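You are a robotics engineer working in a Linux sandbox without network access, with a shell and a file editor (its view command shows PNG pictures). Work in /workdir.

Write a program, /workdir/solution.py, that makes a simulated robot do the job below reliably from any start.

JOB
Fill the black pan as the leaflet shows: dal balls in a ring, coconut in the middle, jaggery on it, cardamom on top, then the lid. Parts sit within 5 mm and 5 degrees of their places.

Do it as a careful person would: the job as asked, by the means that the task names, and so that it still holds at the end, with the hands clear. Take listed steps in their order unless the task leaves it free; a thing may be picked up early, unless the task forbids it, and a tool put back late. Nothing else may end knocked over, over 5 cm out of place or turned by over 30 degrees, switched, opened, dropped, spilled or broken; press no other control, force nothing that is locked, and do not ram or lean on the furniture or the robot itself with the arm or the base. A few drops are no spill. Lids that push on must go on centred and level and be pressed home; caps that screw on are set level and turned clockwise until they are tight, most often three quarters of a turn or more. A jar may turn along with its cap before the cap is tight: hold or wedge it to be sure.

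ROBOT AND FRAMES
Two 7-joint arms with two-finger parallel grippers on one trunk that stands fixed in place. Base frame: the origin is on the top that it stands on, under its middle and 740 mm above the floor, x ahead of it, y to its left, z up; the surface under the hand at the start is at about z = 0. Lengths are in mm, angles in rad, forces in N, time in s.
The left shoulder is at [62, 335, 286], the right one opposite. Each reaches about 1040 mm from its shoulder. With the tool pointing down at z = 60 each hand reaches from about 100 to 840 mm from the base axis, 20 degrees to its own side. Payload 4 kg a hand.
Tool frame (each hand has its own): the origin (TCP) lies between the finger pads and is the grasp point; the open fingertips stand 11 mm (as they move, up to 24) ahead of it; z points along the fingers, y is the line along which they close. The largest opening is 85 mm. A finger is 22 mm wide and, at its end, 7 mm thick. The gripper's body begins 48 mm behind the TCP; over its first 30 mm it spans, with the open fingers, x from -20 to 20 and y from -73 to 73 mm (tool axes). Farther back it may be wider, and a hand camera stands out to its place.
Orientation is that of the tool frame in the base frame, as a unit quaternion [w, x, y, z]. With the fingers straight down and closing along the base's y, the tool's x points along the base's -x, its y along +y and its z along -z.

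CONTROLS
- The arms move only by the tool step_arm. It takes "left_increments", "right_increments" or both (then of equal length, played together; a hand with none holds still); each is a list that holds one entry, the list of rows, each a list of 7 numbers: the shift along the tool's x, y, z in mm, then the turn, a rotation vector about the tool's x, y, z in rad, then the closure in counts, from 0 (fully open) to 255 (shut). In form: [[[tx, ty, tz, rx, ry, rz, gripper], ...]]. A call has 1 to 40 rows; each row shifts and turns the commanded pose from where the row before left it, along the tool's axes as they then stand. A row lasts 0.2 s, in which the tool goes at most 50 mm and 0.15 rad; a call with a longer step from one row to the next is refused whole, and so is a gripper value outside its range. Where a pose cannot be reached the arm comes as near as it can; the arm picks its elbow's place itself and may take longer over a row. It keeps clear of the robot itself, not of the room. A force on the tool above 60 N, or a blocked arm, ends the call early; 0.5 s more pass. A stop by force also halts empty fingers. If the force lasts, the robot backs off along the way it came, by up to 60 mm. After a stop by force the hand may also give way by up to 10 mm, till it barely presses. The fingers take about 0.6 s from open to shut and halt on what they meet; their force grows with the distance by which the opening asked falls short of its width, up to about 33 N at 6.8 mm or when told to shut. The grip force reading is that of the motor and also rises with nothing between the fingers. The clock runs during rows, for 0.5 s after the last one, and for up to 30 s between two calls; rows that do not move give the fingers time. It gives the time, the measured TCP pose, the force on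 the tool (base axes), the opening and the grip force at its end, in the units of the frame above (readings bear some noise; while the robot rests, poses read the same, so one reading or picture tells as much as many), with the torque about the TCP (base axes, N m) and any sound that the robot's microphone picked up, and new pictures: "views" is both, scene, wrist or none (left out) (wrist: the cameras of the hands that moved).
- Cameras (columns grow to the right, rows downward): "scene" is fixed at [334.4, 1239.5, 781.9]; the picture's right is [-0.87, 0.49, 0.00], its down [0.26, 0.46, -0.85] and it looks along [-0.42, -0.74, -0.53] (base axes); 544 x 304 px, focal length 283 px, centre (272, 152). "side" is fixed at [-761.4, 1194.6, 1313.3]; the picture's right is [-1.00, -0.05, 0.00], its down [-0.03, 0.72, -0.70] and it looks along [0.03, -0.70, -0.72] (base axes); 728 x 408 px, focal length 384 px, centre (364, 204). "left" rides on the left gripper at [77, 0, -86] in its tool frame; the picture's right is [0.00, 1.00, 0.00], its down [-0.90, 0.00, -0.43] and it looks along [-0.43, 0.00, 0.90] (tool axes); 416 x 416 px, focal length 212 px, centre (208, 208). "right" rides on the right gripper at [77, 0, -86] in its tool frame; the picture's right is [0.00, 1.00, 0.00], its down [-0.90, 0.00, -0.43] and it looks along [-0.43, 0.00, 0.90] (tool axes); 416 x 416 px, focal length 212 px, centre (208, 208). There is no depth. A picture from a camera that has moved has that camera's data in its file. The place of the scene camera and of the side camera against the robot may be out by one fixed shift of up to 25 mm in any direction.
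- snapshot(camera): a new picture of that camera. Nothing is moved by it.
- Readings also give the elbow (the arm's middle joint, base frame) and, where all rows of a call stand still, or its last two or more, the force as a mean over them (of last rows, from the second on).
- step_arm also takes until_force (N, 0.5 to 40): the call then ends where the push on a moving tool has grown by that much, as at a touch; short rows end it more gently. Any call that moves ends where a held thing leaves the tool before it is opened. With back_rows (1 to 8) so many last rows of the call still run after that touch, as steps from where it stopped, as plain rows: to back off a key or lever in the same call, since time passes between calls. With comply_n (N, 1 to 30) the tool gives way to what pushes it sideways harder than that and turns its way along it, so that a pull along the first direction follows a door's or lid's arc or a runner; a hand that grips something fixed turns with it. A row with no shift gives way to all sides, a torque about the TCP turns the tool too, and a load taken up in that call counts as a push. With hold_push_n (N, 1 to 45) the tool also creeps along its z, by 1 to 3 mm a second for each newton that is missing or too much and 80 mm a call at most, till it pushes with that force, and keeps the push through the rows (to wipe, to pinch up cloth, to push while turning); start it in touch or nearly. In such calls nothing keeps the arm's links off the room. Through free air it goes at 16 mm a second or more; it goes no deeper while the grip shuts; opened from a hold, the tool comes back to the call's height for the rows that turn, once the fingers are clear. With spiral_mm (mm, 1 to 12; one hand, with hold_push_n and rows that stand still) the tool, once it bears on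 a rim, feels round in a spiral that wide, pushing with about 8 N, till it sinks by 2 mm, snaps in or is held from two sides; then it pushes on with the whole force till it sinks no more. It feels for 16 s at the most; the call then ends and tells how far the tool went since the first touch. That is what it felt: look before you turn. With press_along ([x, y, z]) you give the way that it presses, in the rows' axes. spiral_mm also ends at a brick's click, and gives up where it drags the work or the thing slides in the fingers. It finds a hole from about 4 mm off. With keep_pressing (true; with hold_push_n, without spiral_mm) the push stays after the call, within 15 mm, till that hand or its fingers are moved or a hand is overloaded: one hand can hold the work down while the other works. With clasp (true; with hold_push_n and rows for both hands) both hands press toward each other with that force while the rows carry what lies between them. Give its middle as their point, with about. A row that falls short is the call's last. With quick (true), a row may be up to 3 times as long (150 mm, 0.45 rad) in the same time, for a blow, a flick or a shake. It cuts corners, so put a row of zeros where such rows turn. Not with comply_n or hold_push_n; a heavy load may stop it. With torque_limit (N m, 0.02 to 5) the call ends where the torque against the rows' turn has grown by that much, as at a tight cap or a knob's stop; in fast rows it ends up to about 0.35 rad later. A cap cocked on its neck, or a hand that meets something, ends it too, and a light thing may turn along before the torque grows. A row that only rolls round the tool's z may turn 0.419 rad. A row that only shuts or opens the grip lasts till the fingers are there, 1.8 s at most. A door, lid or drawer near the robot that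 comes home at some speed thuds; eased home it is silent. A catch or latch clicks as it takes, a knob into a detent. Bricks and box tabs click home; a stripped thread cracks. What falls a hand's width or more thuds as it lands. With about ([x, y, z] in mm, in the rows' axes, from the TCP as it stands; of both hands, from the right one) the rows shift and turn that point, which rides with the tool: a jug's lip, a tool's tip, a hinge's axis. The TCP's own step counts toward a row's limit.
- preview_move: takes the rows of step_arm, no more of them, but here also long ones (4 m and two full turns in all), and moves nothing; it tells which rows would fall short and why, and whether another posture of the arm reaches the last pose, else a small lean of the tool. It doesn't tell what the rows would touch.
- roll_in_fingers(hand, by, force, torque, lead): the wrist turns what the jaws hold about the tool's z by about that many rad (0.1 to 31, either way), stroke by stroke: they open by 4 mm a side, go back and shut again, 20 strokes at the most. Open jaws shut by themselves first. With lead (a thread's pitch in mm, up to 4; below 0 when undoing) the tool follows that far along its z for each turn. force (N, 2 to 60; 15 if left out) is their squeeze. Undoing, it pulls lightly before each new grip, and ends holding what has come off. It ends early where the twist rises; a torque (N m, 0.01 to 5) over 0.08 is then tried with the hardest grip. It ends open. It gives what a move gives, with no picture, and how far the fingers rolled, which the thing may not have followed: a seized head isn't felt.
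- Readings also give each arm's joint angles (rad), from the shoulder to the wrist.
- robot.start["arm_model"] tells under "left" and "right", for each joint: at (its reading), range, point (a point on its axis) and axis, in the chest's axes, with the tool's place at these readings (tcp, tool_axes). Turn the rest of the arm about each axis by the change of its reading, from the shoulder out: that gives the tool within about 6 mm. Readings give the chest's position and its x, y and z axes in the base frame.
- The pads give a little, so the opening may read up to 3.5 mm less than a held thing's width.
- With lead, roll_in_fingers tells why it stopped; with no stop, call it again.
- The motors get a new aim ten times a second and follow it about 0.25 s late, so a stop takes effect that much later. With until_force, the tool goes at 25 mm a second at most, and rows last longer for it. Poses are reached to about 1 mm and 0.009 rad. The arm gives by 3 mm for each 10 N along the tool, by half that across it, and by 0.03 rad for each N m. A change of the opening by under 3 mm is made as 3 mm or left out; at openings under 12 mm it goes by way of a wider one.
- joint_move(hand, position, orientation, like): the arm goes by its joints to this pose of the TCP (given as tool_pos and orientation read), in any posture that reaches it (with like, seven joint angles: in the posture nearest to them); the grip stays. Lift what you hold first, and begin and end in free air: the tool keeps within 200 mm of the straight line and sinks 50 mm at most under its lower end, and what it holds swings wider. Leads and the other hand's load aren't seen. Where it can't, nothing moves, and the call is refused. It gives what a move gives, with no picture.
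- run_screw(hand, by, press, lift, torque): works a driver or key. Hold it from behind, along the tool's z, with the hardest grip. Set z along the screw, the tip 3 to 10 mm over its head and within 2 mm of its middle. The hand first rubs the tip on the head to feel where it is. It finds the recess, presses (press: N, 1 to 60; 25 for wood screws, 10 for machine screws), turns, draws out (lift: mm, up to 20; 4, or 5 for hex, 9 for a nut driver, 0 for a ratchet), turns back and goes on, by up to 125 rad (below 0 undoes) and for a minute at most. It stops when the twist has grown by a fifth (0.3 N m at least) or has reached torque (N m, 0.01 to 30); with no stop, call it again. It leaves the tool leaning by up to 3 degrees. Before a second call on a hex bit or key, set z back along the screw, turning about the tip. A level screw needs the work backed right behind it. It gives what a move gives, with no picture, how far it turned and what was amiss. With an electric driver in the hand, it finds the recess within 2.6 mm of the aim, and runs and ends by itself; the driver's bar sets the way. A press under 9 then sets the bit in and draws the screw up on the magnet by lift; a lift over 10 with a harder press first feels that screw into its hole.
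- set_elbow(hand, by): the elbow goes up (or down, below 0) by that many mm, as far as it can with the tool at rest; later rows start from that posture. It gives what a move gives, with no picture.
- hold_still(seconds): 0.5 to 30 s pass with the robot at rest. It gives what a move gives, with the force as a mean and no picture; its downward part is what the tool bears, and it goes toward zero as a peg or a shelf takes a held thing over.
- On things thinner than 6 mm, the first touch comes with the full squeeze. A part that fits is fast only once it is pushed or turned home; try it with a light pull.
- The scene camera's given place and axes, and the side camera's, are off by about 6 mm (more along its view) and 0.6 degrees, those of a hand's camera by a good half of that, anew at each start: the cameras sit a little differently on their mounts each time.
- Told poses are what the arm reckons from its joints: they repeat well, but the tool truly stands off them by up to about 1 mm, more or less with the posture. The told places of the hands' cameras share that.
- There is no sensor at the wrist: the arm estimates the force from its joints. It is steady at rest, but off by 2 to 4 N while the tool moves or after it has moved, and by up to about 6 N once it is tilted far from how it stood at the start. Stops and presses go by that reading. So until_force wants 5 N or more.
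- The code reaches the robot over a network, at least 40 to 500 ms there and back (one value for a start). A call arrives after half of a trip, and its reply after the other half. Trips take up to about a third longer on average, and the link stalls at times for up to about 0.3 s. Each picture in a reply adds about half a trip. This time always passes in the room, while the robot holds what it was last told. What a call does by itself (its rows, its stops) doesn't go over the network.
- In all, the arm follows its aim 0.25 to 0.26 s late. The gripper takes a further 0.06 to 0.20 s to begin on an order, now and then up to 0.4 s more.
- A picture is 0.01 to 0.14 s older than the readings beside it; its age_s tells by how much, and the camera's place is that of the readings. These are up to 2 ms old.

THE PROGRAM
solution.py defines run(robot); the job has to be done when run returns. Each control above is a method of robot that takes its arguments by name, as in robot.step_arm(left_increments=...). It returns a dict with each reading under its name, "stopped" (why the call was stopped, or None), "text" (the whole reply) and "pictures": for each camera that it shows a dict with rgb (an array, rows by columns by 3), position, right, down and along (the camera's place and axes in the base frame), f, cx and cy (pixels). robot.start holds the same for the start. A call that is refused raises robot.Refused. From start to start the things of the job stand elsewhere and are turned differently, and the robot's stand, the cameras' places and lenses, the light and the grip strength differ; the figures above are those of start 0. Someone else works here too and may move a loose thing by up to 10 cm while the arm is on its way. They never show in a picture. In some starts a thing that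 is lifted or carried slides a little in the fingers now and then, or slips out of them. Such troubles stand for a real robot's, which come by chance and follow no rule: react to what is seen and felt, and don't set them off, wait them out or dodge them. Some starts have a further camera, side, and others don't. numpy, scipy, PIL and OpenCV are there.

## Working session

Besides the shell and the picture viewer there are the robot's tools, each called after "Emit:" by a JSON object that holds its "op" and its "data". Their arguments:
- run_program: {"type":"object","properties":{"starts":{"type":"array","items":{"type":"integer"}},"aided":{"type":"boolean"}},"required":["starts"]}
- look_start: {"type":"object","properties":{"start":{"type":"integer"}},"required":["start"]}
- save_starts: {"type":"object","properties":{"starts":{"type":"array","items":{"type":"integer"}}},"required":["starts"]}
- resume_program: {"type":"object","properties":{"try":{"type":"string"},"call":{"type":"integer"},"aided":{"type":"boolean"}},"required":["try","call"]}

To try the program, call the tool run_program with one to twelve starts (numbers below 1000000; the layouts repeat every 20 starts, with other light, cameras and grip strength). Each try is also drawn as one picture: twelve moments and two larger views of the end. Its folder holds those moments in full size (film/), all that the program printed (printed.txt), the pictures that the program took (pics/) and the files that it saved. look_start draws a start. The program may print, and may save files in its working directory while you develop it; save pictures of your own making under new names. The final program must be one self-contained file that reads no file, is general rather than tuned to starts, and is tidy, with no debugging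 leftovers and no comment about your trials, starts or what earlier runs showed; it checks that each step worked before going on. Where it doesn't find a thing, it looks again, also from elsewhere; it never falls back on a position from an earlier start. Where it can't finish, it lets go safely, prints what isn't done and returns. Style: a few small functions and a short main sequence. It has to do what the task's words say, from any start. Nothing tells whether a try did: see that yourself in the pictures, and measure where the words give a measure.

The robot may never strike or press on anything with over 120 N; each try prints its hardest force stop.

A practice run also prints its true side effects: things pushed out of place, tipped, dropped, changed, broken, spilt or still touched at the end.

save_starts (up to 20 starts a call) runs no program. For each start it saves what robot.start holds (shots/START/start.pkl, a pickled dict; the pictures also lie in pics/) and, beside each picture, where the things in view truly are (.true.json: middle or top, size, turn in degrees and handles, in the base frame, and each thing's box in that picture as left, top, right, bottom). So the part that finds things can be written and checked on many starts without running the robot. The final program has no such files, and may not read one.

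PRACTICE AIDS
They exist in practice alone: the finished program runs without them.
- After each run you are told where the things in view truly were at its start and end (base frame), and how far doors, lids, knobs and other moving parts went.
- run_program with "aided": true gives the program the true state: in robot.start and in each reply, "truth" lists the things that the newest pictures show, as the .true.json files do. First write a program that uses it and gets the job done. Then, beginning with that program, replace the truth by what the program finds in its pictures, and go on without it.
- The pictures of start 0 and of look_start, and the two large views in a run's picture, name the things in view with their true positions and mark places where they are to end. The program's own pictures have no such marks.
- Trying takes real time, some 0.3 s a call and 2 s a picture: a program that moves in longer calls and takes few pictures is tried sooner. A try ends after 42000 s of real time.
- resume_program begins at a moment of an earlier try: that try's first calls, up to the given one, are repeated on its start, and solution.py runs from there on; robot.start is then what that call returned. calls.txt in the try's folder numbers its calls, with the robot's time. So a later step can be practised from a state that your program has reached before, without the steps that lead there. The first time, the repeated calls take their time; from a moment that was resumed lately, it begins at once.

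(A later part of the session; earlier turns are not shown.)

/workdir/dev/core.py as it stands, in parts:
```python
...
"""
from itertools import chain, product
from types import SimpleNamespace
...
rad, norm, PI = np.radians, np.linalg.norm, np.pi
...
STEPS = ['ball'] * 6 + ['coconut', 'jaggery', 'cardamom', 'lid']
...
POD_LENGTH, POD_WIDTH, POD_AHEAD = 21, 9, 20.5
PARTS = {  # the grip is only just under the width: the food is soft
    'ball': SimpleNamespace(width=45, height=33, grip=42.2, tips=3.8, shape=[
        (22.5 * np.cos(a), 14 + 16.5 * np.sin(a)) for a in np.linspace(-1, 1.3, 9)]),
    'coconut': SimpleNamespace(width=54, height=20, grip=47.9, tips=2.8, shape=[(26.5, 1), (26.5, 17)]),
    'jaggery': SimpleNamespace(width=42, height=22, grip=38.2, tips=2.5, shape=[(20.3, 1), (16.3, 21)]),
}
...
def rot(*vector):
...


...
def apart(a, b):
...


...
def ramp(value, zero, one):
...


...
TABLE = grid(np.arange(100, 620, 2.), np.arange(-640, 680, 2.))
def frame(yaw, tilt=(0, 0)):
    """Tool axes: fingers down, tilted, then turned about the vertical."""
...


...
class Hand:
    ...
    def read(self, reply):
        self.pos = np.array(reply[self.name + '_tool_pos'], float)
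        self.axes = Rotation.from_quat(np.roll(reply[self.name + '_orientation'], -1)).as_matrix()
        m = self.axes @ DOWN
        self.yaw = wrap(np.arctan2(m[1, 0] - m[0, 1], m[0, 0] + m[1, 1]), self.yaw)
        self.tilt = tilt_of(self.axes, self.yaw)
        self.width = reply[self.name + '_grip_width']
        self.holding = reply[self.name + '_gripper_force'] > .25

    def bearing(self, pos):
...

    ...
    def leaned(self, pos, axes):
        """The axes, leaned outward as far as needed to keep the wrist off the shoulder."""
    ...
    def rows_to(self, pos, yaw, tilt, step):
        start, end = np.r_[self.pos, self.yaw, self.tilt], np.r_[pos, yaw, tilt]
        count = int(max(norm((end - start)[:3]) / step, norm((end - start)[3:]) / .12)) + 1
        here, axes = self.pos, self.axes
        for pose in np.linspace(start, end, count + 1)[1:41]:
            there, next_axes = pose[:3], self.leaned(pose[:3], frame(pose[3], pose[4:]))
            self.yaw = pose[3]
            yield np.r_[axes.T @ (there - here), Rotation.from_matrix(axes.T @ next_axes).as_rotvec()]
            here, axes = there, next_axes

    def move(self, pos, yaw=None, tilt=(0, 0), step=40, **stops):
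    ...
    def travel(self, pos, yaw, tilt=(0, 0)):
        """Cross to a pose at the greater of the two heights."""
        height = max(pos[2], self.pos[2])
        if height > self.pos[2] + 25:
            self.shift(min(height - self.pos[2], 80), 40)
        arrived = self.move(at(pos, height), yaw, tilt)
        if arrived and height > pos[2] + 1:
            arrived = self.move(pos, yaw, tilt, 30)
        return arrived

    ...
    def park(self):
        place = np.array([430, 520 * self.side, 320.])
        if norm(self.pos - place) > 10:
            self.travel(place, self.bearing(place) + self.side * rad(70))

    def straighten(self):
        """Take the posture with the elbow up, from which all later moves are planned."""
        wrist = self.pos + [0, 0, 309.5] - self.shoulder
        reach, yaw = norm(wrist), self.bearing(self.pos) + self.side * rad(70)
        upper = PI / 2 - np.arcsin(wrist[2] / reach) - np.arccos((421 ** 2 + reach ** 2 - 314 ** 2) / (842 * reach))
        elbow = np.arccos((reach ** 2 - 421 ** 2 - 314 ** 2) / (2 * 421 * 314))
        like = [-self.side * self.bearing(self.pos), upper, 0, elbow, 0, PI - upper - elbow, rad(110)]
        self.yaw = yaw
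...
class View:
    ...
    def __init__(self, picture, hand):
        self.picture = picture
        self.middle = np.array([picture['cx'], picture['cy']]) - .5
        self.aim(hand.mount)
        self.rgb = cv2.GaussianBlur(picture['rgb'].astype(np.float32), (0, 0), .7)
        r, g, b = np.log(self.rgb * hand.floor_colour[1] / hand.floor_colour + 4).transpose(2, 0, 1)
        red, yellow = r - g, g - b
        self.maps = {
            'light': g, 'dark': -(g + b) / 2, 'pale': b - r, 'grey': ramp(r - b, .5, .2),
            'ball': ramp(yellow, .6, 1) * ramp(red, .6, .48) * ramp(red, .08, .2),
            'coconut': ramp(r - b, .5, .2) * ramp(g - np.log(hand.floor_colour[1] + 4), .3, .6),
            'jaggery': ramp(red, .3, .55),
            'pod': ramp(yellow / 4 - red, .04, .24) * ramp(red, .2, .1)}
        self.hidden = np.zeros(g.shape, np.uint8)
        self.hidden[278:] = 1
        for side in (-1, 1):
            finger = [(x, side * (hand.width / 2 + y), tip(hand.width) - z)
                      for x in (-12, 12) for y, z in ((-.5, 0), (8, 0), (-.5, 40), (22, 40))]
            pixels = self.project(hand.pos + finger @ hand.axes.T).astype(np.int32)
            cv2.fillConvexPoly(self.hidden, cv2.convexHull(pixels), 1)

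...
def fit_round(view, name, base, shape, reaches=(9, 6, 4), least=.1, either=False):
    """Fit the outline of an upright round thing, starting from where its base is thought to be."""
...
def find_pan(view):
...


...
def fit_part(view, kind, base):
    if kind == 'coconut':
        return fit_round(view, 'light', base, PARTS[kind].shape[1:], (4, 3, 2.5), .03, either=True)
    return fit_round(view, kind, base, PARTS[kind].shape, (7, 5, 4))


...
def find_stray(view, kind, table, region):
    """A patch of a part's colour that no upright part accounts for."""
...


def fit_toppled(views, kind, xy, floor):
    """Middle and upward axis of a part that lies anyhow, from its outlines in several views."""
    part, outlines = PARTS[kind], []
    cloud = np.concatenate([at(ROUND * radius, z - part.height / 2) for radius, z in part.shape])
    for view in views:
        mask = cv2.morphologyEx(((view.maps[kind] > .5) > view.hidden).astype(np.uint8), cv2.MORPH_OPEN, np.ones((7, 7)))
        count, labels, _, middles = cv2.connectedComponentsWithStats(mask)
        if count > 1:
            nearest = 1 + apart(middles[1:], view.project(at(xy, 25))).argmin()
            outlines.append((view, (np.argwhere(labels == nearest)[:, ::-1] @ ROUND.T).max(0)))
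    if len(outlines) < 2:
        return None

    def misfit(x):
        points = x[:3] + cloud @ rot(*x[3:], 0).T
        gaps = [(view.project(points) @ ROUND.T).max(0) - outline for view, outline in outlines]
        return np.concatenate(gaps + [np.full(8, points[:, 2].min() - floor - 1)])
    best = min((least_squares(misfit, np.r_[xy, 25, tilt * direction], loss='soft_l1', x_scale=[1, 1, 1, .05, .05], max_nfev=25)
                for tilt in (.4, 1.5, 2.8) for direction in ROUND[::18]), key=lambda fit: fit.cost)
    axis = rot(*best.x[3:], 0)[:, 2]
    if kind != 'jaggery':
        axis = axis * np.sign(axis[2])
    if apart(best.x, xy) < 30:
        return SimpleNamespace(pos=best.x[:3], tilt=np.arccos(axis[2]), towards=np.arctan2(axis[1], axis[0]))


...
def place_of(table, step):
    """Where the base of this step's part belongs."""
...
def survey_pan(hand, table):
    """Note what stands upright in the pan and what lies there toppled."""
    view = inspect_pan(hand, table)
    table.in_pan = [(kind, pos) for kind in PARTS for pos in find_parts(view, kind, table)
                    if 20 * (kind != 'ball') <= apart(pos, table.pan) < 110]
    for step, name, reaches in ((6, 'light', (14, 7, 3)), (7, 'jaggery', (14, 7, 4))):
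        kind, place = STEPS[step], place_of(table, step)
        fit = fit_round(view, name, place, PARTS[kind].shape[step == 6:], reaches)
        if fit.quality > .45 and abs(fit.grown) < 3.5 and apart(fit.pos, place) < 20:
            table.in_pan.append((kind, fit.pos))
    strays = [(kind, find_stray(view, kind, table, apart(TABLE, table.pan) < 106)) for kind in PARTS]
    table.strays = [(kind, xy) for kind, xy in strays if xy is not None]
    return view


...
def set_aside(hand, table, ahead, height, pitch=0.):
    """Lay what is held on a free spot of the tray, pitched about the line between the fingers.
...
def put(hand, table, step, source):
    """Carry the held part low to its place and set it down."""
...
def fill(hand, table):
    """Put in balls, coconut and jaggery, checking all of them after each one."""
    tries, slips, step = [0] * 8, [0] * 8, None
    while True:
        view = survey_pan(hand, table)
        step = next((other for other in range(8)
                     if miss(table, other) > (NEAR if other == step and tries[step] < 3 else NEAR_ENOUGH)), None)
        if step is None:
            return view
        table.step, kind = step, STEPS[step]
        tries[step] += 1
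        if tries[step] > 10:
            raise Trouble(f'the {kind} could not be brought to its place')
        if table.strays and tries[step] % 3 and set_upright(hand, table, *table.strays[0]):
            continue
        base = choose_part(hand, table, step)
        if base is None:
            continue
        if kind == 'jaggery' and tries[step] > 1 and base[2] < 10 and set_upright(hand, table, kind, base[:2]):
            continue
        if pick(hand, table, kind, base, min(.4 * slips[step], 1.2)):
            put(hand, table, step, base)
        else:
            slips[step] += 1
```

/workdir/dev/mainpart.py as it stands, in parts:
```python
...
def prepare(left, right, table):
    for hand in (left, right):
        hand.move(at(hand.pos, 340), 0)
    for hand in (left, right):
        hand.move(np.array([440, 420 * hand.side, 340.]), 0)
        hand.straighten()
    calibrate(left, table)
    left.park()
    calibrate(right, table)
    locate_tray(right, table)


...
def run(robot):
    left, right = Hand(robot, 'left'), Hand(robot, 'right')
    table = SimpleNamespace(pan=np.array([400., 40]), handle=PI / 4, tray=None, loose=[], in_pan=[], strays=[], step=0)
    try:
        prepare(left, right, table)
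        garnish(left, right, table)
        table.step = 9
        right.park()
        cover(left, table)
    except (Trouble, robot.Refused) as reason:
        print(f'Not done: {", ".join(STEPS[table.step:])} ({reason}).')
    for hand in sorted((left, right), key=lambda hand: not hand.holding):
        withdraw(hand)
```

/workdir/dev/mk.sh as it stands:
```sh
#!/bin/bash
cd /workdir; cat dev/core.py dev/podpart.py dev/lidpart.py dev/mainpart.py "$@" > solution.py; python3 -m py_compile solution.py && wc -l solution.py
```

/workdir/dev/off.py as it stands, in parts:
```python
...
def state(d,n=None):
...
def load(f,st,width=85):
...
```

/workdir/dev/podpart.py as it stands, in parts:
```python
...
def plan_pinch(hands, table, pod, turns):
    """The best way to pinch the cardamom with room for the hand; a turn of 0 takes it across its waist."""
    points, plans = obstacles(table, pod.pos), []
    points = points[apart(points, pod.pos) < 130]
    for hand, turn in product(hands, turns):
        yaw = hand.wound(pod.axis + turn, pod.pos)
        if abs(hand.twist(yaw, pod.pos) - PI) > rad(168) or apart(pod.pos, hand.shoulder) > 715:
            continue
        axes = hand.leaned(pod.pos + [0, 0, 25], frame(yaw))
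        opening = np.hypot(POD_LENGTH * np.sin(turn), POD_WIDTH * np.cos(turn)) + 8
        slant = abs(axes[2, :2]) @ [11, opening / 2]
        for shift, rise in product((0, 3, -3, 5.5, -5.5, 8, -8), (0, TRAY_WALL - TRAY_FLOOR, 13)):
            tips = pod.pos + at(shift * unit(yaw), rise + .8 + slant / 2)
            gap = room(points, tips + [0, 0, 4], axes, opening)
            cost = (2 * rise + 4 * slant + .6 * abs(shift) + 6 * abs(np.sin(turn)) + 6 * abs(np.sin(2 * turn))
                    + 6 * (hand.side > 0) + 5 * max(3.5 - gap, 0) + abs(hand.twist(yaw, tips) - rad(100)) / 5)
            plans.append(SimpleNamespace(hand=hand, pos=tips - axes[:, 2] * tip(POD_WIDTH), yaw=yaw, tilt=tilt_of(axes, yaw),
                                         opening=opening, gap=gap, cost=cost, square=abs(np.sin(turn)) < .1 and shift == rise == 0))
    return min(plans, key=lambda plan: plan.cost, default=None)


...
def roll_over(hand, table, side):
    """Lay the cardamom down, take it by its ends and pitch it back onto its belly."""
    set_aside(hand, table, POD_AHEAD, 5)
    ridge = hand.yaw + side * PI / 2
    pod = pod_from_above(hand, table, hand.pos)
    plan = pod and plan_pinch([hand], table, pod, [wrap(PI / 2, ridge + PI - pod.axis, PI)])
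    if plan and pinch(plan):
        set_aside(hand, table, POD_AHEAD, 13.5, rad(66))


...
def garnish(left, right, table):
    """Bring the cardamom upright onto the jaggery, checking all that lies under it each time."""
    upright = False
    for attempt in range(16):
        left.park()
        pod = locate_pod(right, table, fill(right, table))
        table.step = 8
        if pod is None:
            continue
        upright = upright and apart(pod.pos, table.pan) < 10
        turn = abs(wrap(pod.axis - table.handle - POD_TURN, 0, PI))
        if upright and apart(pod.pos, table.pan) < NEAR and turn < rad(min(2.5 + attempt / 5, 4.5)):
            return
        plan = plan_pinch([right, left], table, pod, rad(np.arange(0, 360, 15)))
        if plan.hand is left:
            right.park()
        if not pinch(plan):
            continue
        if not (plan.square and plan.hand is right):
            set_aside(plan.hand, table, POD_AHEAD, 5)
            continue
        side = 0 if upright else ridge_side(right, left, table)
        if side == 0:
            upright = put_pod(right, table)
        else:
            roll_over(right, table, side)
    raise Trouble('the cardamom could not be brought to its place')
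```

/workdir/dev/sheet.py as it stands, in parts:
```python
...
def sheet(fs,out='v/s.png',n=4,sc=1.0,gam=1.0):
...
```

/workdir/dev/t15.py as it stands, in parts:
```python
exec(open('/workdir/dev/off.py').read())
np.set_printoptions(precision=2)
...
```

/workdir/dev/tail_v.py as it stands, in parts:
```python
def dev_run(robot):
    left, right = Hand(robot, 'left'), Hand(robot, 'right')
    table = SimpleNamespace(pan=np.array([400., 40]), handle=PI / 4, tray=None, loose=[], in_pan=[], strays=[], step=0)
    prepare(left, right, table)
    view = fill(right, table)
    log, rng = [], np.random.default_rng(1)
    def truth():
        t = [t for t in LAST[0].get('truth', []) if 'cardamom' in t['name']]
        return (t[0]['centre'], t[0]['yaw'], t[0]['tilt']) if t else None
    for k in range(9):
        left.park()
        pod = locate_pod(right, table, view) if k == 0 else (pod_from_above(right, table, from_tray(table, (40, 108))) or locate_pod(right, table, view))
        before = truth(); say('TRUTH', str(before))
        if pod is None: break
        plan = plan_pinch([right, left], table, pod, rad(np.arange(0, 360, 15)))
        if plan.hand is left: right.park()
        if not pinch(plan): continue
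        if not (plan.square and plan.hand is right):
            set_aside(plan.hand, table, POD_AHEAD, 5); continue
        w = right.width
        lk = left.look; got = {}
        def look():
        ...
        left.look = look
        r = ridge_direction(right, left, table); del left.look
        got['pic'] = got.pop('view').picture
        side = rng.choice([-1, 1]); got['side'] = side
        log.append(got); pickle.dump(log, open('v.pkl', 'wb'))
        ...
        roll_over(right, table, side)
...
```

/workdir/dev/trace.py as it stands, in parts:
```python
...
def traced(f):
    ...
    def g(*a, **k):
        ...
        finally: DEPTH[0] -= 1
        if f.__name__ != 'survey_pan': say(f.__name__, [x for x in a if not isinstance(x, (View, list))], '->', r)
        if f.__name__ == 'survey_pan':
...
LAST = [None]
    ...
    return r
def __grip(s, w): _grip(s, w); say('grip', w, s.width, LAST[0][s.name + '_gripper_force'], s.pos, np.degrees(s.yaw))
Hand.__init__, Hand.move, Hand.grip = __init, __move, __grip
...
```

```bash
cd /workdir && cat > dev/ed.py <<'E'
import sys
class F:
    def __init__(s,p): s.p='/workdir/dev/'+p; s.s=open(s.p).read()
    def rep(s,a,b):
        assert s.s.count(a)==1,(s.s.count(a),a); s.s=s.s.replace(a,b); return s
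    def between(s,a,b,new):
        i=s.s.index(a); j=s.s.index(b,i) if b else len(s.s); s.s=s.s[:i]+new+s.s[j:]; return s
    def save(s): open(s.p,'w').write(s.s)
E
python3 - <<'E'
import sys; sys.path.insert(0,'/workdir/dev')
from ed import F
f=F('core.py')
f.rep("14 + 16.5 * np.sin(a)","16 + 16.5 * np.sin(a)")
f.rep("""        r, g, b = np.log(self.rgb * hand.floor_colour[1] / hand.floor_colour + 4).transpose(2, 0, 1)
""","""        balanced = (self.rgb * hand.floor_colour[1] / hand.floor_colour).transpose(2, 0, 1)
        r, g, b = np.log(balanced + 4)
""")
f.rep("""            'ball': ramp(yellow""","""            'warm': (balanced[0] - balanced[2]) / 60, 'green': (balanced[1] - balanced[::2].mean(0)) / 60,
            'ball': ramp(yellow""")
f.rep("""    return fit_round(view, kind, base, PARTS[kind].shape, (7, 5, 4))
""","""    rough = fit_round(view, kind, base, PARTS[kind].shape, (7, 5))
    fine = fit_round(view, 'warm', rough.pos, PARTS[kind].shape, (3.5, 3.5), .04)
    return fine if rough.quality > .3 and fine.quality > .4 else rough
""")
f.rep("""        self.width = reply""","""        self.crooked = abs(reply[self.name + '_joint angles'][2]) > .45
        self.width = reply""")
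f.rep("""            there, next_axes = pose[:3], self.leaned(pose[:3], frame(pose[3], pose[4:]))
            self.yaw = pose[3]
            yield np.r_[axes.T @ (there - here), Rotation.from_matrix(axes.T @ next_axes).as_rotvec()]
            here, axes = there, next_axes
""","""            turn = Rotation.from_matrix(axes.T @ self.leaned(pose[:3], frame(pose[3], pose[4:]))).as_rotvec()
            turn *= .148 / max(norm(turn), .148)
            yield np.r_[axes.T @ (pose[:3] - here), turn]
            here, axes, self.yaw = pose[:3], axes @ rot(*turn), pose[3]
""")
f.rep("""        \"\"\"Cross to a pose at the greater of the two heights.\"\"\"
        height = max(pos[2], self.pos[2])
""","""        \"\"\"Rise, cross over and come down.\"\"\"
        height = max(pos[2], min(self.pos[2], 160))
""")
f.rep("""            self.travel(place, self.bearing(place) + self.side * rad(70))
""","""            self.travel(place, self.bearing(place) + self.side * rad(70))
        if self.crooked:
            self.straighten()

    def take_over(self, other):
        other.park()
        if self.crooked:
            self.park()
""")
f.rep("""    if apart(best.x, xy) < 30:
""","""    if apart(best.x, xy) < 30 and np.median(abs(best.fun)) < 2.5:
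""")
f.rep("""    strays = [(kind, find_stray(view, kind, table, apart(TABLE, table.pan) < 106)) for kind in PARTS]
""","""    missing = [kind for kind in PARTS if sum(k == kind for k, _ in table.in_pan) < min(table.taken[kind], STEPS.count(kind))]
    strays = [(kind, find_stray(view, kind, table, apart(TABLE, table.pan) < 106)) for kind in missing]
""")
f.rep("""            put(hand, table, step, base)
""","""            table.taken[kind] += 1
            put(hand, table, step, base)
""")
f.rep("""        kind, place = STEPS[step], place_of(table, step)
        fit = fit_round(view, name, place, PARTS[kind].shape[step == 6:], reaches)
        if fit.quality > .45 and abs(fit.grown) < 3.5 and apart(fit.pos, place) < 20:
            table.in_pan.append((kind, fit.pos))
""","""        kind, place = STEPS[step], place_of(table, step)
        fit = fit_round(view, name, place, PARTS[kind].shape[step == 6:], reaches)
        if fit.quality > .45 and abs(fit.grown) < 3.5 and apart(fit.pos, place) < 20:
            table.in_pan.append((kind, fit_part(view, kind, fit.pos).pos if step == 7 else fit.pos))
""")
f.rep("from itertools","from collections import Counter\nfrom itertools")
f.save()
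f=F('podpart.py')
f.rep("rise + .8 + slant / 2","rise + 1.6 + slant / 2")
f.rep("        left.park()\n        pod = locate","        right.take_over(left)\n        pod = locate")
f.rep("""        plan = plan_pinch([right, left], table, pod, rad(np.arange(0, 360, 15)))
        if plan.hand is left:
            right.park()
""","""        along_walls = table.tray.yaw - pod.axis + np.arange(4) * PI / 2
        plan = plan_pinch([right, left], table, pod, np.r_[rad(np.arange(0, 360, 15)), along_walls])
        if plan.hand is left:
            left.take_over(right)
""")
f.rep("square=abs(np.sin(turn)) < .1","square=abs(np.sin(turn)) < .01")
f.rep("set_aside(hand, table, POD_AHEAD, 5)","set_aside(hand, table, POD_AHEAD, 5.5)").rep("set_aside(plan.hand, table, POD_AHEAD, 5)","set_aside(plan.hand, table, POD_AHEAD, 5.5)")
f.save()
F('mainpart.py').rep("strays=[], step=0)","strays=[],\n                            taken=Counter(), step=0)").rep("        right.park()\n","        left.take_over(right)\n").save()
f=F('trace.py')
f.rep("s.pos, np.degrees(s.yaw))","s.pos, round(np.degrees(s.yaw)), 'j3', LAST[0][s.name + '_joint angles'][2])")
f.rep("if not isinstance(x, (View, list))]","if not isinstance(x, (View, list)) and np.size(x) < 4 and not (f.__name__ == 'plan_pinch' and isinstance(x, SimpleNamespace))]")
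f.s+='''
def resume(robot, path):
    left, right = Hand(robot, 'left'), Hand(robot, 'right')
    table, hands, CALLS[0] = pickle.load(open(path, 'rb'))
    for h, s in zip((left, right), hands): h.mount, h.floor_colour, h.yaw, h.opening = s
    if not hasattr(table, 'taken'): table.taken = Counter(k for k, _ in table.in_pan)
    return left, right, table
def find_state(robot):
    import glob
    p = np.array(robot.start['right_tool_pos'])
    want = open('/workdir/dev/resume.txt').read().strip()
    return resume(robot, '/workdir/runs/' + want)
def truth(name='cardamom'):
    t = [t for t in LAST[0].get('truth', []) if name in t['name']]
    return (t[0]['centre'], t[0]['yaw'], t[0]['tilt']) if t else None
'''
f.save()
f=F('tail_v.py')
f.between("    left, right = Hand","    log, rng","    left, right, table = find_state(robot)\n    view = fill(right, table)\n")
f.between("    def truth():","    for k in","")
f.rep("range(9)","range(10)").rep("left.park()\n        pod","right.take_over(left)\n        pod").rep("rad(np.arange(0, 360, 15)))","np.r_[rad(np.arange(0, 360, 15)), table.tray.yaw - pod.axis + np.arange(4) * PI / 2])").rep("POD_AHEAD, 5)","POD_AHEAD, 5.5)")
f.save()
E
echo 024_start36/state235.pkl > dev/resume.txt; dev/mk.sh dev/trace.py dev/tail_v.py
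```

```text
1098 solution.py
```

Emit:
{"op": "resume_program", "data": {"try": "024_start36", "call": 235, "aided": true}}

```text
start 36: the program ran to its end; ended at 936 s after 242 calls; force stops 0; side effects: none; picture: runs/025_start36/film.png
truly, at the start (base frame, mm): black puran pan middle [338.0, 203.0, 25.0], turned -91.0 degrees; dal ball middle [233.0, -60.0, 21.0], turned 90.0 degrees; dal ball middle [233.0, -135.0, 21.0], turned 140.0 degrees; dal ball middle [308.0, -60.0, 21.0], turned -170.0 degrees; dal ball middle [308.0, -135.0, 21.0], turned -120.0 degrees; dal ball middle [383.0, -60.0, 21.0], turned -70.0 degrees; dal ball middle [383.0, -135.0, 21.0], turned -20.0 degrees; coconut cake middle [373.0, -235.0, 14.0], turned 90.0 degrees; jaggery block middle [286.0, -212.0, 15.0], turned 90.0 degrees; large cardamom middle [251.0, -321.0, 4.0], turned 73.0 degrees; glass lid middle [298.0, 459.0, 34.0], turned -91.0 degrees; ingredient tray middle [308.0, -160.0, 9.0], turned -90.0 degrees; puran leaflet middle [574.0, 33.0, 133.0], turned -91.0 degrees; orange t-shirt middle [327.0, -468.0, 36.0], its own corners (two of the hem, then the upper outer ends) [[323.0, -389.0, 5.0], [331.0, -461.0, 5.0], [229.0, -517.0, 5.0], [404.0, -413.0, 5.0]], the middle of its top edge [305.0, -552.0, 9.0], 21% lying open; washing basket middle [318.0, -465.0, 40.0], turned -180.0 degrees
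truly, at the end (base frame, mm): black puran pan middle [338.0, 203.0, 25.0], turned -91.0 degrees; dal ball middle [241.0, 205.0, 22.0], turned 64.0 degrees; dal ball middle [359.0, 134.0, 22.0], turned 129.0 degrees; dal ball middle [242.0, 135.0, 22.0], turned -70.0 degrees; dal ball middle [360.0, 201.0, 22.0], turned -50.0 degrees; dal ball middle [301.0, 102.0, 22.0], turned -80.0 degrees; coconut cake middle [302.0, 168.0, 15.0], turned 136.0 degrees; jaggery block middle [302.0, 168.0, 36.0], turned 127.0 degrees; large cardamom middle [287.0, -67.0, 8.0], turned -79.0 degrees; glass lid middle [298.0, 459.0, 34.0], turned -91.0 degrees; orange t-shirt middle [327.0, -468.0, 36.0], its own corners (two of the hem, then the upper outer ends) [[323.0, -389.0, 5.0], [331.0, -461.0, 5.0], [229.0, -517.0, 5.0], [404.0, -413.0, 5.0]], the middle of its top edge [305.0, -552.0, 9.0], 21% lying open; washing basket middle [318.0, -465.0, 40.0], turned -180.0 degrees; red napkin middle [343.0, 679.0, 15.0], its own corners [[310.0, 650.0, 1.0], [253.0, 709.0, 7.0], [312.0, 740.0, 3.0], [435.0, 583.0, 1.0]], 33% lying open
truly, parts that move: poli box left back ear turns from 90 (shut) to 0 (open) degrees: 0 at the start, 0 to 0 on the way, 0 at the end; poli box left lid wing turns from 90 (shut) to 0 (open) degrees: 0 at the start, 0 to 0 on the way, 0 at the end; poli box left side turns from 90 (shut) to 0 (open) degrees: 0 at the start, 0 to 0 on the way, 0 at the end
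```

```bash
cd /workdir; grep -v -E "set_aside|roll_over|pod_from" runs/025_start36/trace.txt | sed 's/the force on the tool changed by as much.*/touch/; s/plan_pinch.*-> //; s/tilt=.*opening/op/' | cut -c1-125 | awk '{$1=$1};1'; python3 dev/t16.py runs/025_start36
```

```text
237 pan [303.2 168.9] 43.98 off [3.1 3.8 1.6 2.3 2.1 1.2 1.7 4.1]
246 TRUTH ([251.0, -321.0, 4.0], 73.0, 114)
246 <hand=L pos=[ 252. -325.1 25.6] yaw=4.71 op=28.19 gap=2.60 cost=22.34 square=False>
252 grip 19.30 20.20 2.30 [ 252.1 -326.5 26.9] 270 j3 0.70
256 grip 27.40 27.70 0.00 [347.6 -52.2 30.6] 67 j3 -0.06
262 TRUTH ([346.0, -57.0, 8.0], -132.0, 114)
262 <hand=R pos=[347.3 -57.7 29.8] yaw=-0.73 op=17.00 gap=17.25 cost=0.05 square=True>
266 grip 5.50 7.20 8.40 [348. -57.4 31.7] -42 j3 -0.27
267 STOP 3 (right hand): the held thing left the tool; the commanded pose is no
271 grip 17.00 16.60 0.00 [347.4 -57.6 92. ] -42 j3 -0.35
274 TRUTH ([347.0, -56.0, 8.0], -132.0, 114)
274 <hand=R pos=[348.1 -57.1 29.8] yaw=-0.73 op=17.00 gap=17.08 cost=0.05 square=True>
278 grip 5.50 8.30 10.40 [347.7 -57.1 30.3] -42 j3 -0.28
288 V ([368.0, -114.0, 134.0], 104.0, 97) 8.30 -22.23 side -1
292 grip 16.30 16.90 0.00 [347.9 -52.8 31.7] -76 j3 -0.16
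296 <hand=R pos=[350.5 -51.8 29.8] yaw=0.28 op=29.00 gap=11.11 cost=6.25 square=False>
300 grip 19.30 17.60 2.90 [350. -52.2 30. ] 16 j3 -0.47
301 STOP 1 (right hand): the held thing left the tool; the commanded pose is no
305 grip 29.00 28.80 0.00 [349.6 -52.3 91.9] 16 j3 -0.58
311 TRUTH ([349.0, -52.0, 8.0], -165.0, 114)
311 <hand=R pos=[350.8 -53.3 29.8] yaw=-1.28 op=17.00 gap=19.31 cost=0.06 square=True>
315 grip 5.50 7.60 26.80 [351.3 -53.5 30.5] -73 j3 -0.22
325 V ([369.0, -114.0, 135.0], 101.0, 95) 7.60 -26.48 side 1
329 grip 15.60 15.50 0.10 [347.7 -52.6 30.5] -76 j3 -0.20
333 <hand=R pos=[350. -51.3 29.8] yaw=-2.89 op=29.00 gap=11.07 cost=6.38 square=False>
337 grip 19.30 19.40 0.00 [350.1 -51.2 28.7] -166 j3 0.09
340 grip 15 18.00 10.90 [350. -51.2 28.7] -166 j3 0.09
344 grip 26.00 26.30 0.10 [352.1 -70.6 26. ] -76 j3 -0.43
351 TRUTH ([345.0, -47.0, 8.0], -71.0, 115)
351 <hand=R pos=[346.2 -48.5 29.8] yaw=0.35 op=17.00 gap=12.30 cost=0.26 square=True>
355 grip 5.50 7.90 9.90 [347. -48.7 30.5] 20 j3 0.37
365 V ([368.0, -114.0, 134.0], 105.0, 97) 7.90 -23.77 side 1
369 grip 15.90 16.60 0.00 [347.5 -52.3 30.6] -76 j3 0.68
373 <hand=R pos=[349.9 -51.9 29.8] yaw=-2.88 op=29.00 gap=11.52 cost=6.38 square=False>
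377 grip 19.30 19.10 0.20 [349.4 -51.9 30. ] -165 j3 1.08
380 grip 15 18.00 11.50 [349.4 -51.9 30. ] -165 j3 1.08
384 grip 26.00 26.30 0.10 [353.1 -70.3 26.1] -76 j3 0.54
392 TRUTH ([347.0, -45.0, 8.0], -77.0, 115)
392 <hand=R pos=[347.9 -45.7 29.8] yaw=0.25 op=17.00 gap=11.19 cost=0.24 square=True>
396 grip 5.50 7.20 6.90 [347.7 -45.4 31.5] 14 j3 -0.48
397 STOP 3 (right hand): the held thing left the tool; the commanded pose is no
401 grip 17.00 16.90 0.00 [347.7 -45.8 91.8] 14 j3 -0.58
406 TRUTH ([347.0, -44.0, 8.0], -76.0, 115)
406 <hand=R pos=[348.6 -45.7 29.8] yaw=0.28 op=17.00 gap=10.80 cost=0.25 square=True>
410 grip 5.50 5.80 0.20 [349.5 -45.1 30. ] 16 j3 -0.52
416 grip 17.00 16.60 0.10 [349.6 -45.4 91.6] 16 j3 -0.64
427 TRUTH ([287.0, -64.0, 8.0], -81.0, 115)
427 <hand=R pos=[288.7 -64.9 29.8] yaw=0.18 op=17.00 gap=28.43 cost=0.21 square=True>
431 grip 5.50 5.80 1.90 [288.8 -64.2 32.5] 10 j3 -0.53
436 grip 17.00 17.30 0.10 [289.2 -63.7 91.7] 10 j3 -0.70
447 TRUTH ([286.0, -64.0, 8.0], -80.0, 115)
447 <hand=R pos=[288.2 -65.4 29.8] yaw=0.19 op=17.00 gap=28.37 cost=0.22 square=True>
451 grip 5.50 5.00 4.50 [289.3 -65.9 32.5] 11 j3 -0.56
455 grip 17.00 16.60 0.10 [288.5 -65.6 89.1] 11 j3 -0.73
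466 TRUTH ([287.0, -65.0, 8.0], -79.0, 115)
466 <hand=R pos=[288.5 -66.4 29.8] yaw=0.19 op=17.00 gap=29.94 cost=0.21 square=True>
470 grip 5.50 6.10 2.90 [288.6 -67.3 32.4] 11 j3 -0.58
471 STOP 3 (right hand): the held thing left the tool; the commanded pose is no
475 grip 17.00 17.30 0.10 [288.5 -67.6 91.9] 11 j3 -0.75
```

View /workdir/v/s.png

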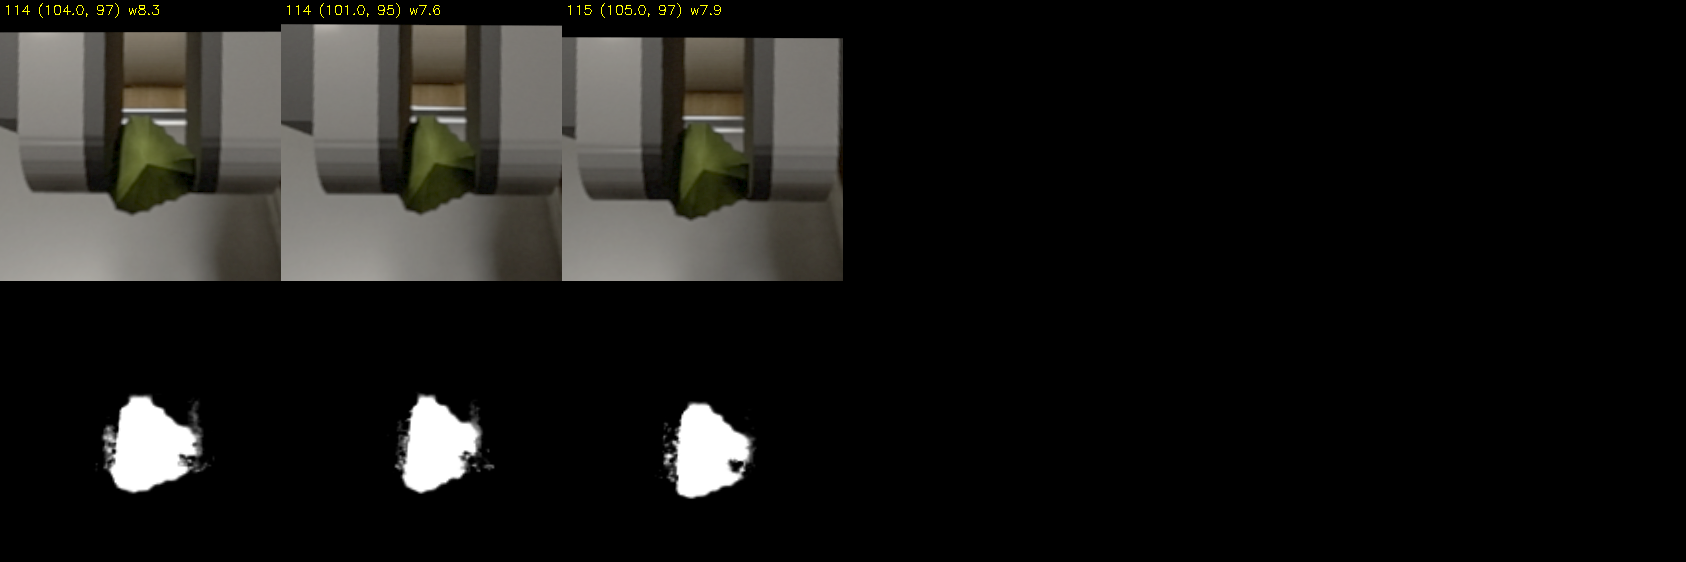

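```bash
cd /workdir && python3 - <<'E'
import sys; sys.path.insert(0,'/workdir/dev')
from ed import F
f=F('podpart.py')
f.rep("rise + 1.6 + slant / 2)","rise + slant + (.7 if rise or pod.pos[2] > 10 else -.8))")
f.rep("tips + [0, 0, 4], axes","tips + [0, 0, 5], axes")
f.save()
f=F('tail_v.py')
f.rep("side = rng.choice([-1, 1]);","side = -np.sign(r[0]) if r and abs(r[0]) > rad(12) else rng.choice([-1, 1]);").rep("range(10)","range(12)")
f.save()
E
dev/mk.sh dev/trace.py dev/tail_v.py
cat > dev/tr.sh <<'E'
#!/bin/bash
# compact trace: tr.sh rundir [from] [grep -v pattern]
awk -v a=${2:-0} '$1>=a' /workdir/runs/$1/trace.txt | grep -v -E "${3:-zzzz}" | sed 's/the force on the tool changed by as much.*/touch/; s/the held thing left.*/left tool/; s/ (right hand)//; s/plan_pinch.*-> //; s/tilt=\[.*\] opening/op/; s/ -> None//' | cut -c1-135 | awk '{$1=$1};1'
E
chmod +x dev/tr.sh
```

```text
1098 solution.py
```

Emit:
{"op": "resume_program", "data": {"try": "024_start36", "call": 235, "aided": true}}

```text
start 36: the program ran to its end; ended at 1402 s after 443 calls; force stops 0; side effects: pressed on wallx- with the arm or base; picture: runs/026_start36/film.png
truly, at the start (base frame, mm): black puran pan middle [338.0, 203.0, 25.0], turned -91.0 degrees; dal ball middle [233.0, -60.0, 21.0], turned 90.0 degrees; dal ball middle [233.0, -135.0, 21.0], turned 140.0 degrees; dal ball middle [308.0, -60.0, 21.0], turned -170.0 degrees; dal ball middle [308.0, -135.0, 21.0], turned -120.0 degrees; dal ball middle [383.0, -60.0, 21.0], turned -70.0 degrees; dal ball middle [383.0, -135.0, 21.0], turned -20.0 degrees; coconut cake middle [373.0, -235.0, 14.0], turned 90.0 degrees; jaggery block middle [286.0, -212.0, 15.0], turned 90.0 degrees; large cardamom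 middle [251.0, -321.0, 4.0], turned 73.0 degrees; glass lid middle [298.0, 459.0, 34.0], turned -91.0 degrees; ingredient tray middle [308.0, -160.0, 9.0], turned -90.0 degrees; puran leaflet middle [574.0, 33.0, 133.0], turned -91.0 degrees; orange t-shirt middle [327.0, -468.0, 36.0], its own corners (two of the hem, then the upper outer ends) [[323.0, -389.0, 5.0], [331.0, -461.0, 5.0], [229.0, -517.0, 5.0], [404.0, -413.0, 5.0]], the middle of its top edge [305.0, -552.0, 9.0], 21% lying open; washing basket middle [318.0, -465.0, 40.0], turned -180.0 degrees
truly, at the end (base frame, mm): black puran pan middle [321.0, 211.0, 25.0], turned -105.0 degrees; dal ball middle [228.0, 237.0, 22.0], turned 50.0 degrees; dal ball middle [326.0, 140.0, 22.0], turned 115.0 degrees; dal ball middle [298.0, 257.0, 22.0], turned 86.0 degrees; dal ball middle [342.0, 204.0, 22.0], turned -64.0 degrees; dal ball middle [262.0, 123.0, 22.0], turned -94.0 degrees; coconut cake middle [278.0, 186.0, 15.0], turned 122.0 degrees; jaggery block middle [278.0, 186.0, 36.0], turned 113.0 degrees; large cardamom middle [344.0, -52.0, 8.0], turned 15.0 degrees; glass lid middle [298.0, 459.0, 34.0], turned -91.0 degrees; orange t-shirt middle [327.0, -468.0, 36.0], its own corners (two of the hem, then the upper outer ends) [[323.0, -389.0, 5.0], [331.0, -461.0, 5.0], [229.0, -517.0, 5.0], [404.0, -413.0, 5.0]], the middle of its top edge [305.0, -552.0, 9.0], 21% lying open; washing basket middle [318.0, -465.0, 40.0], turned -180.0 degrees; red napkin middle [343.0, 679.0, 15.0], its own corners [[310.0, 650.0, 1.0], [253.0, 709.0, 7.0], [312.0, 740.0, 3.0], [435.0, 583.0, 1.0]], 33% lying open
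truly, parts that move: poli box left back ear turns from 90 (shut) to 0 (open) degrees: 0 at the start, 0 to 0 on the way, 0 at the end; poli box left lid wing turns from 90 (shut) to 0 (open) degrees: 0 at the start, 0 to 0 on the way, 0 at the end; poli box left side turns from 90 (shut) to 0 (open) degrees: 0 at the start, 0 to 0 on the way, 0 at the end
```

```bash
cd /workdir && dev/tr.sh 026_start36 0 "set_aside|roll_over|pod_from|hand=|grip 1[4-7]\.[0-9]0 1[4-7]|grip 2[5-9]"; python3 dev/t16.py runs/026_start36
```

```text
237 pan [303.3 168.8] 44.00 off [3.2 3.8 1.7 2.2 2.2 1.5 1.7 3.4]
245 TRUTH ([251.0, -321.0, 4.0], 73.0, 114)
251 grip 19.30 20.20 2.50 [ 252.7 -325.5 24.2] 270 j3 0.70
262 TRUTH ([346.0, -56.0, 8.0], -132.0, 114)
266 grip 5.50 9.70 15.20 [348.2 -56.6 28.3] -43 j3 -0.26
277 V ([369.0, -117.0, 137.0], 60.0, 74) 9.40 -55.39 side 1.00
289 grip 19.30 20.50 3.60 [351.7 -51.4 28.1] -165 j3 0.12
291 STOP 15: the arm was blocked (upper arm on something outside);
291 short R [352.9 -70.2 110. ] [-2.4 4.5 -5. ] {}
292 STOP 16: touch
296 STOP 2: the arm was blocked (upper arm on something outside);
296 short R [353.3 -70.5 175.4] [ -5.3 7. -64.4] {}
301 TRUTH ([355.0, -49.0, 8.0], -103.0, 114)
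304 STOP 18: touch
306 grip 5.50 7.90 20.10 [356.6 -50.1 28.6] -12 j3 0.36
316 V ([368.0, -116.0, 137.0], 87.0, 88) 7.90 -42.96 side 1.00
328 grip 19.30 20.50 4.20 [350.2 -50.1 28.5] -166 j3 1.03
340 TRUTH ([346.0, -46.0, 8.0], -72.0, 114)
344 grip 5.50 7.90 19.20 [347.8 -47.5 28.4] 18 j3 -0.49
356 V ([369.0, -116.0, 137.0], 87.0, 88) 7.90 -41.83 side 1.00
368 grip 19.30 20.50 4.90 [355.5 -50.5 28.5] -165 j3 0.13
370 STOP 15: the arm was blocked (upper arm on something outside);
370 short R [352.9 -70.2 110. ] [-3.9 19.8 -3.3] {}
373 STOP 4: the arm was blocked (upper arm on something outside);
373 short R [352.2 -70.3 97.6] [-5.6 5.7 -2. ] {}
374 STOP 2: the arm was blocked (upper arm on something outside);
374 short R [346.6 -64.6 175.6] [ -4.3 4.3 -74. ] {}
375 STOP 1: the arm was blocked (upper arm on something outside);
375 short R [ 430. -520. 320.] [ -90.7 461. -216.1] {}
379 TRUTH ([352.0, -51.0, 8.0], -92.0, 114)
383 grip 5.50 7.60 24.70 [354.5 -52.2 28.4] -2 j3 -0.10
393 V ([369.0, -116.0, 138.0], 88.0, 89) 7.60 -41.19 side 1.00
405 grip 19.30 20.50 3.10 [352. -51.1 28.6] -165 j3 0.61
407 STOP 15: the arm was blocked (upper arm on something outside);
407 short R [352.9 -70.2 110. ] [-2.1 20.3 -2.7] {}
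410 STOP 4: the arm was blocked; the commanded pose is now the mea
410 short R [352.9 -70.5 97.7] [ -3.7 2.3 -16.7] {}
411 STOP 2: the arm was blocked (upper arm on something outside);
411 short R [349.2 -68.2 161. ] [ -4.2 4.9 -71.1] {}
412 STOP 2: the arm was blocked (upper arm on something outside);
412 short R [ 430. -520. 320.] [ -89.7 457.2 -227. ] {}
416 TRUTH ([355.0, -57.0, 8.0], -93.0, 115)
420 grip 5.50 7.20 28.90 [355.6 -57.4 28.4] -4 j3 -0.12
431 V ([368.0, -117.0, 136.0], 90.0, 90) 7.20 -42.40 side 1.00
443 grip 19.30 20.50 4.10 [350.9 -50. 28.7] -165 j3 0.61
445 STOP 15: the arm was blocked (upper arm on something outside);
445 short R [352.9 -70.2 110. ] [-1.7 18.5 -3. ] {}
449 STOP 1: the arm was blocked (upper arm on something outside);
449 short R [352.2 -70.2 97.2] [-4.4 5.3 0.5] {}
450 STOP 2: the arm was blocked; the commanded pose is now the mea
450 short R [347.8 -64.9 177.7] [ -4.8 16.7 -71.2] {}
451 STOP 3: the arm was blocked (upper arm on something outside);
451 short R [ 430. -520. 320.] [ -84. 450.1 -201.5] {}
455 TRUTH ([353.0, -50.0, 8.0], -94.0, 116)
459 grip 5.50 6.50 0.00 [354.6 -51.2 28.3] -5 j3 -0.11
474 TRUTH ([294.0, -71.0, 8.0], -107.0, 116)
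478 grip 5.50 7.60 10.20 [296.6 -71.3 28.3] -16 j3 -0.08
489 V ([369.0, -115.0, 137.0], 87.0, 88) 7.60 -40.10 side 1.00
501 STOP 1: left tool
502 grip 19.30 19.40 0.00 [351.5 -50.2 29. ] -166 j3 0.64
505 grip 15 18.00 11.50 [351.6 -50.2 29. ] -166 j3 0.64
507 STOP 15: the arm was blocked (upper arm on something outside);
507 short R [353. -70.3 110. ] [-0.9 18.4 -3.8] {}
510 STOP 4: the arm was blocked; the commanded pose is now the mea
510 short R [352.7 -70.1 97.3] [ -2.5 1.1 -13.7] {}
511 STOP 2: the arm was blocked; the commanded pose is now the mea
511 short R [350.2 -69. 163.6] [ -3.3 3.2 -72.5] {}
512 STOP 2: the arm was blocked (upper arm on something outside);
512 short R [ 430. -520. 320.] [ -89.3 455.7 -225. ] {}
516 TRUTH ([353.0, -49.0, 8.0], -90.0, 116)
520 grip 5.50 7.60 23.50 [355.2 -50.3 28.5] -1 j3 -0.12
531 V ([369.0, -116.0, 138.0], 87.0, 88) 7.20 -43.05 side 1.00
543 grip 19.30 19.10 0.10 [352.9 -50.6 28.5] -166 j3 0.61
546 grip 15 18.00 12.90 [352.7 -50.6 28.6] -166 j3 0.61
548 STOP 15: the arm was blocked (upper arm on something outside);
548 short R [353. -70.3 110. ] [ 0.5 5.9 -3.3] {}
549 STOP 17: touch
553 STOP 1: the arm was blocked (upper arm on something outside);
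553 short R [353.4 -70.5 97.2] [-3.5 3.6 0. ] {}
554 STOP 2: the arm was blocked; the commanded pose is now the mea
554 short R [349.9 -66.9 177.2] [ -2.3 4.3 -68.7] {}
555 STOP 2: the arm was blocked (upper arm on something outside);
555 short R [ 430. -520. 320.] [ -87.8 458.7 -209.5] {}
559 TRUTH ([354.0, -50.0, 8.0], -92.0, 116)
563 grip 5.50 8.60 11.80 [355.2 -51. 28.7] -2 j3 -0.12
574 V ([368.0, -119.0, 140.0], 92.0, 91) 7.60 -40.92 side 1.00
586 grip 19.30 19.40 0.10 [352.8 -49.4 28.4] -166 j3 0.61
589 grip 15 18.00 10.70 [352.8 -49.4 28.4] -166 j3 0.61
591 STOP 15: the arm was blocked (upper arm on something outside);
591 short R [353. -70.3 110. ] [-0.3 18.2 -2.9] {}
592 STOP 17: touch
596 STOP 1: the arm was blocked (upper arm on something outside);
596 short R [354.1 -70.9 97.3] [-3.3 3.7 0.4] {}
597 STOP 2: the arm was blocked; the commanded pose is now the mea
597 short R [350.8 -67.2 177.7] [ -2.8 3.4 -71.2] {}
598 STOP 2: the arm was blocked; the commanded pose is now the mea
598 short R [ 430. -520. 320.] [ -88. 457.7 -209.9] {}
602 TRUTH ([353.0, -51.0, 8.0], -92.0, 116)
606 grip 5.50 8.30 9.50 [354.8 -51.9 29.2] -1 j3 -0.11
617 V ([368.0, -114.0, 134.0], 100.0, 95) 7.60 -26.06 side 1.00
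629 grip 19.30 19.10 0.20 [351.5 -49.4 28.7] -164 j3 0.61
632 STOP 14: the arm was blocked (upper arm on something outside);
632 short R [353. -70.3 110. ] [-0.3 18.6 -3.7] {}
633 STOP 17: touch
637 STOP 1: the arm was blocked (upper arm on something outside);
637 short R [354.1 -70.1 97. ] [-2.3 3.9 2. ] {}
638 STOP 2: the arm was blocked; the commanded pose is now the mea
638 short R [351.8 -66.2 179. ] [ -4.4 4.2 -72.5] {}
639 STOP 2: the arm was blocked (upper arm on something outside);
639 short R [ 430. -520. 320.] [ -88.6 459.9 -211. ] {}
643 TRUTH ([355.0, -50.0, 8.0], -95.0, 116)
647 grip 5.50 7.60 10.20 [356.8 -50.2 28.8] -5 j3 -0.10
658 V ([369.0, -116.0, 136.0], 86.0, 88) 7.60 -40.70 side 1.00
670 grip 19.30 20.20 0.20 [344.3 -51.4 28.5] -164 j3 0.60
```

```bash
cd /workdir && cat > dev/t17.py <<'E'
exec(open('/workdir/dev/off.py').read())
d='runs/026_start36'; st=state(d); last=None
for f in sorted(glob.glob(d+'/pics/*_right.png'))[1:]:
    v=load(f,st,17); fit=find_pan(v)
    if fit and (last is None or apart(fit.pos,last)>2): print(f[-13:],fit.pos,round(fit.quality,2)); last=fit.pos
print([f[-13:-4] for f in sorted(glob.glob(d+'/pics/*.png'))])
E
python3 dev/t17.py; python3 - <<'E'
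import pickle,numpy as np
s=pickle.load(open('/workdir/shots/0/start.pkl','rb'))
m=s['arm_model']['right']; print({k:(np.round(v,2).tolist() if k in('range','at') else '..') for k,v in m.items()})
E
```

```text
280_right.png [303.3 168.8   0. ] 0.82
['278_right', '280_right', '285_right', '288_right', '307_right', '/319_left', '332_right', '349_right', '/362_left', '374_right', '391_right', '/404_left', '417_right', '432_right', '/444_left', '456_right', '471_right', '/483_left', '495_right', '512_right', '526_right', '529_right', '532_right', '/543_left', '556_right', '575_right', '/588_left', '599_right', '620_right', '/632_left', '644_right', '664_right', '/676_left', '688_right', '707_right', '/718_left', '730_right']
{'at': [-0.83, 0.76, -1.57, 1.74, 0.77, 1.45, 2.29], 'range': [[-3.05, 3.05], [-2.2, 2.2], [-3.05, 3.05], [0.03, 2.53], [-3.05, 3.05], [-2.04, 2.04], [-3.05, 3.05]], 'point': '..', 'axis': '..', 'slides': '..', 'tcp': '..', 'tool_axes': '..'}
```

```bash
cd /workdir && python3 -c "
import sys; sys.path.insert(0,'dev')
from sheet import sheet
sheet([f'runs/026_start36/pics/{n}_right.png' for n in (307,332,349,374,391,432,471,512,529,575,664,730)],n=6,sc=.6,gam=.7)"
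```

```text
(no output)
```

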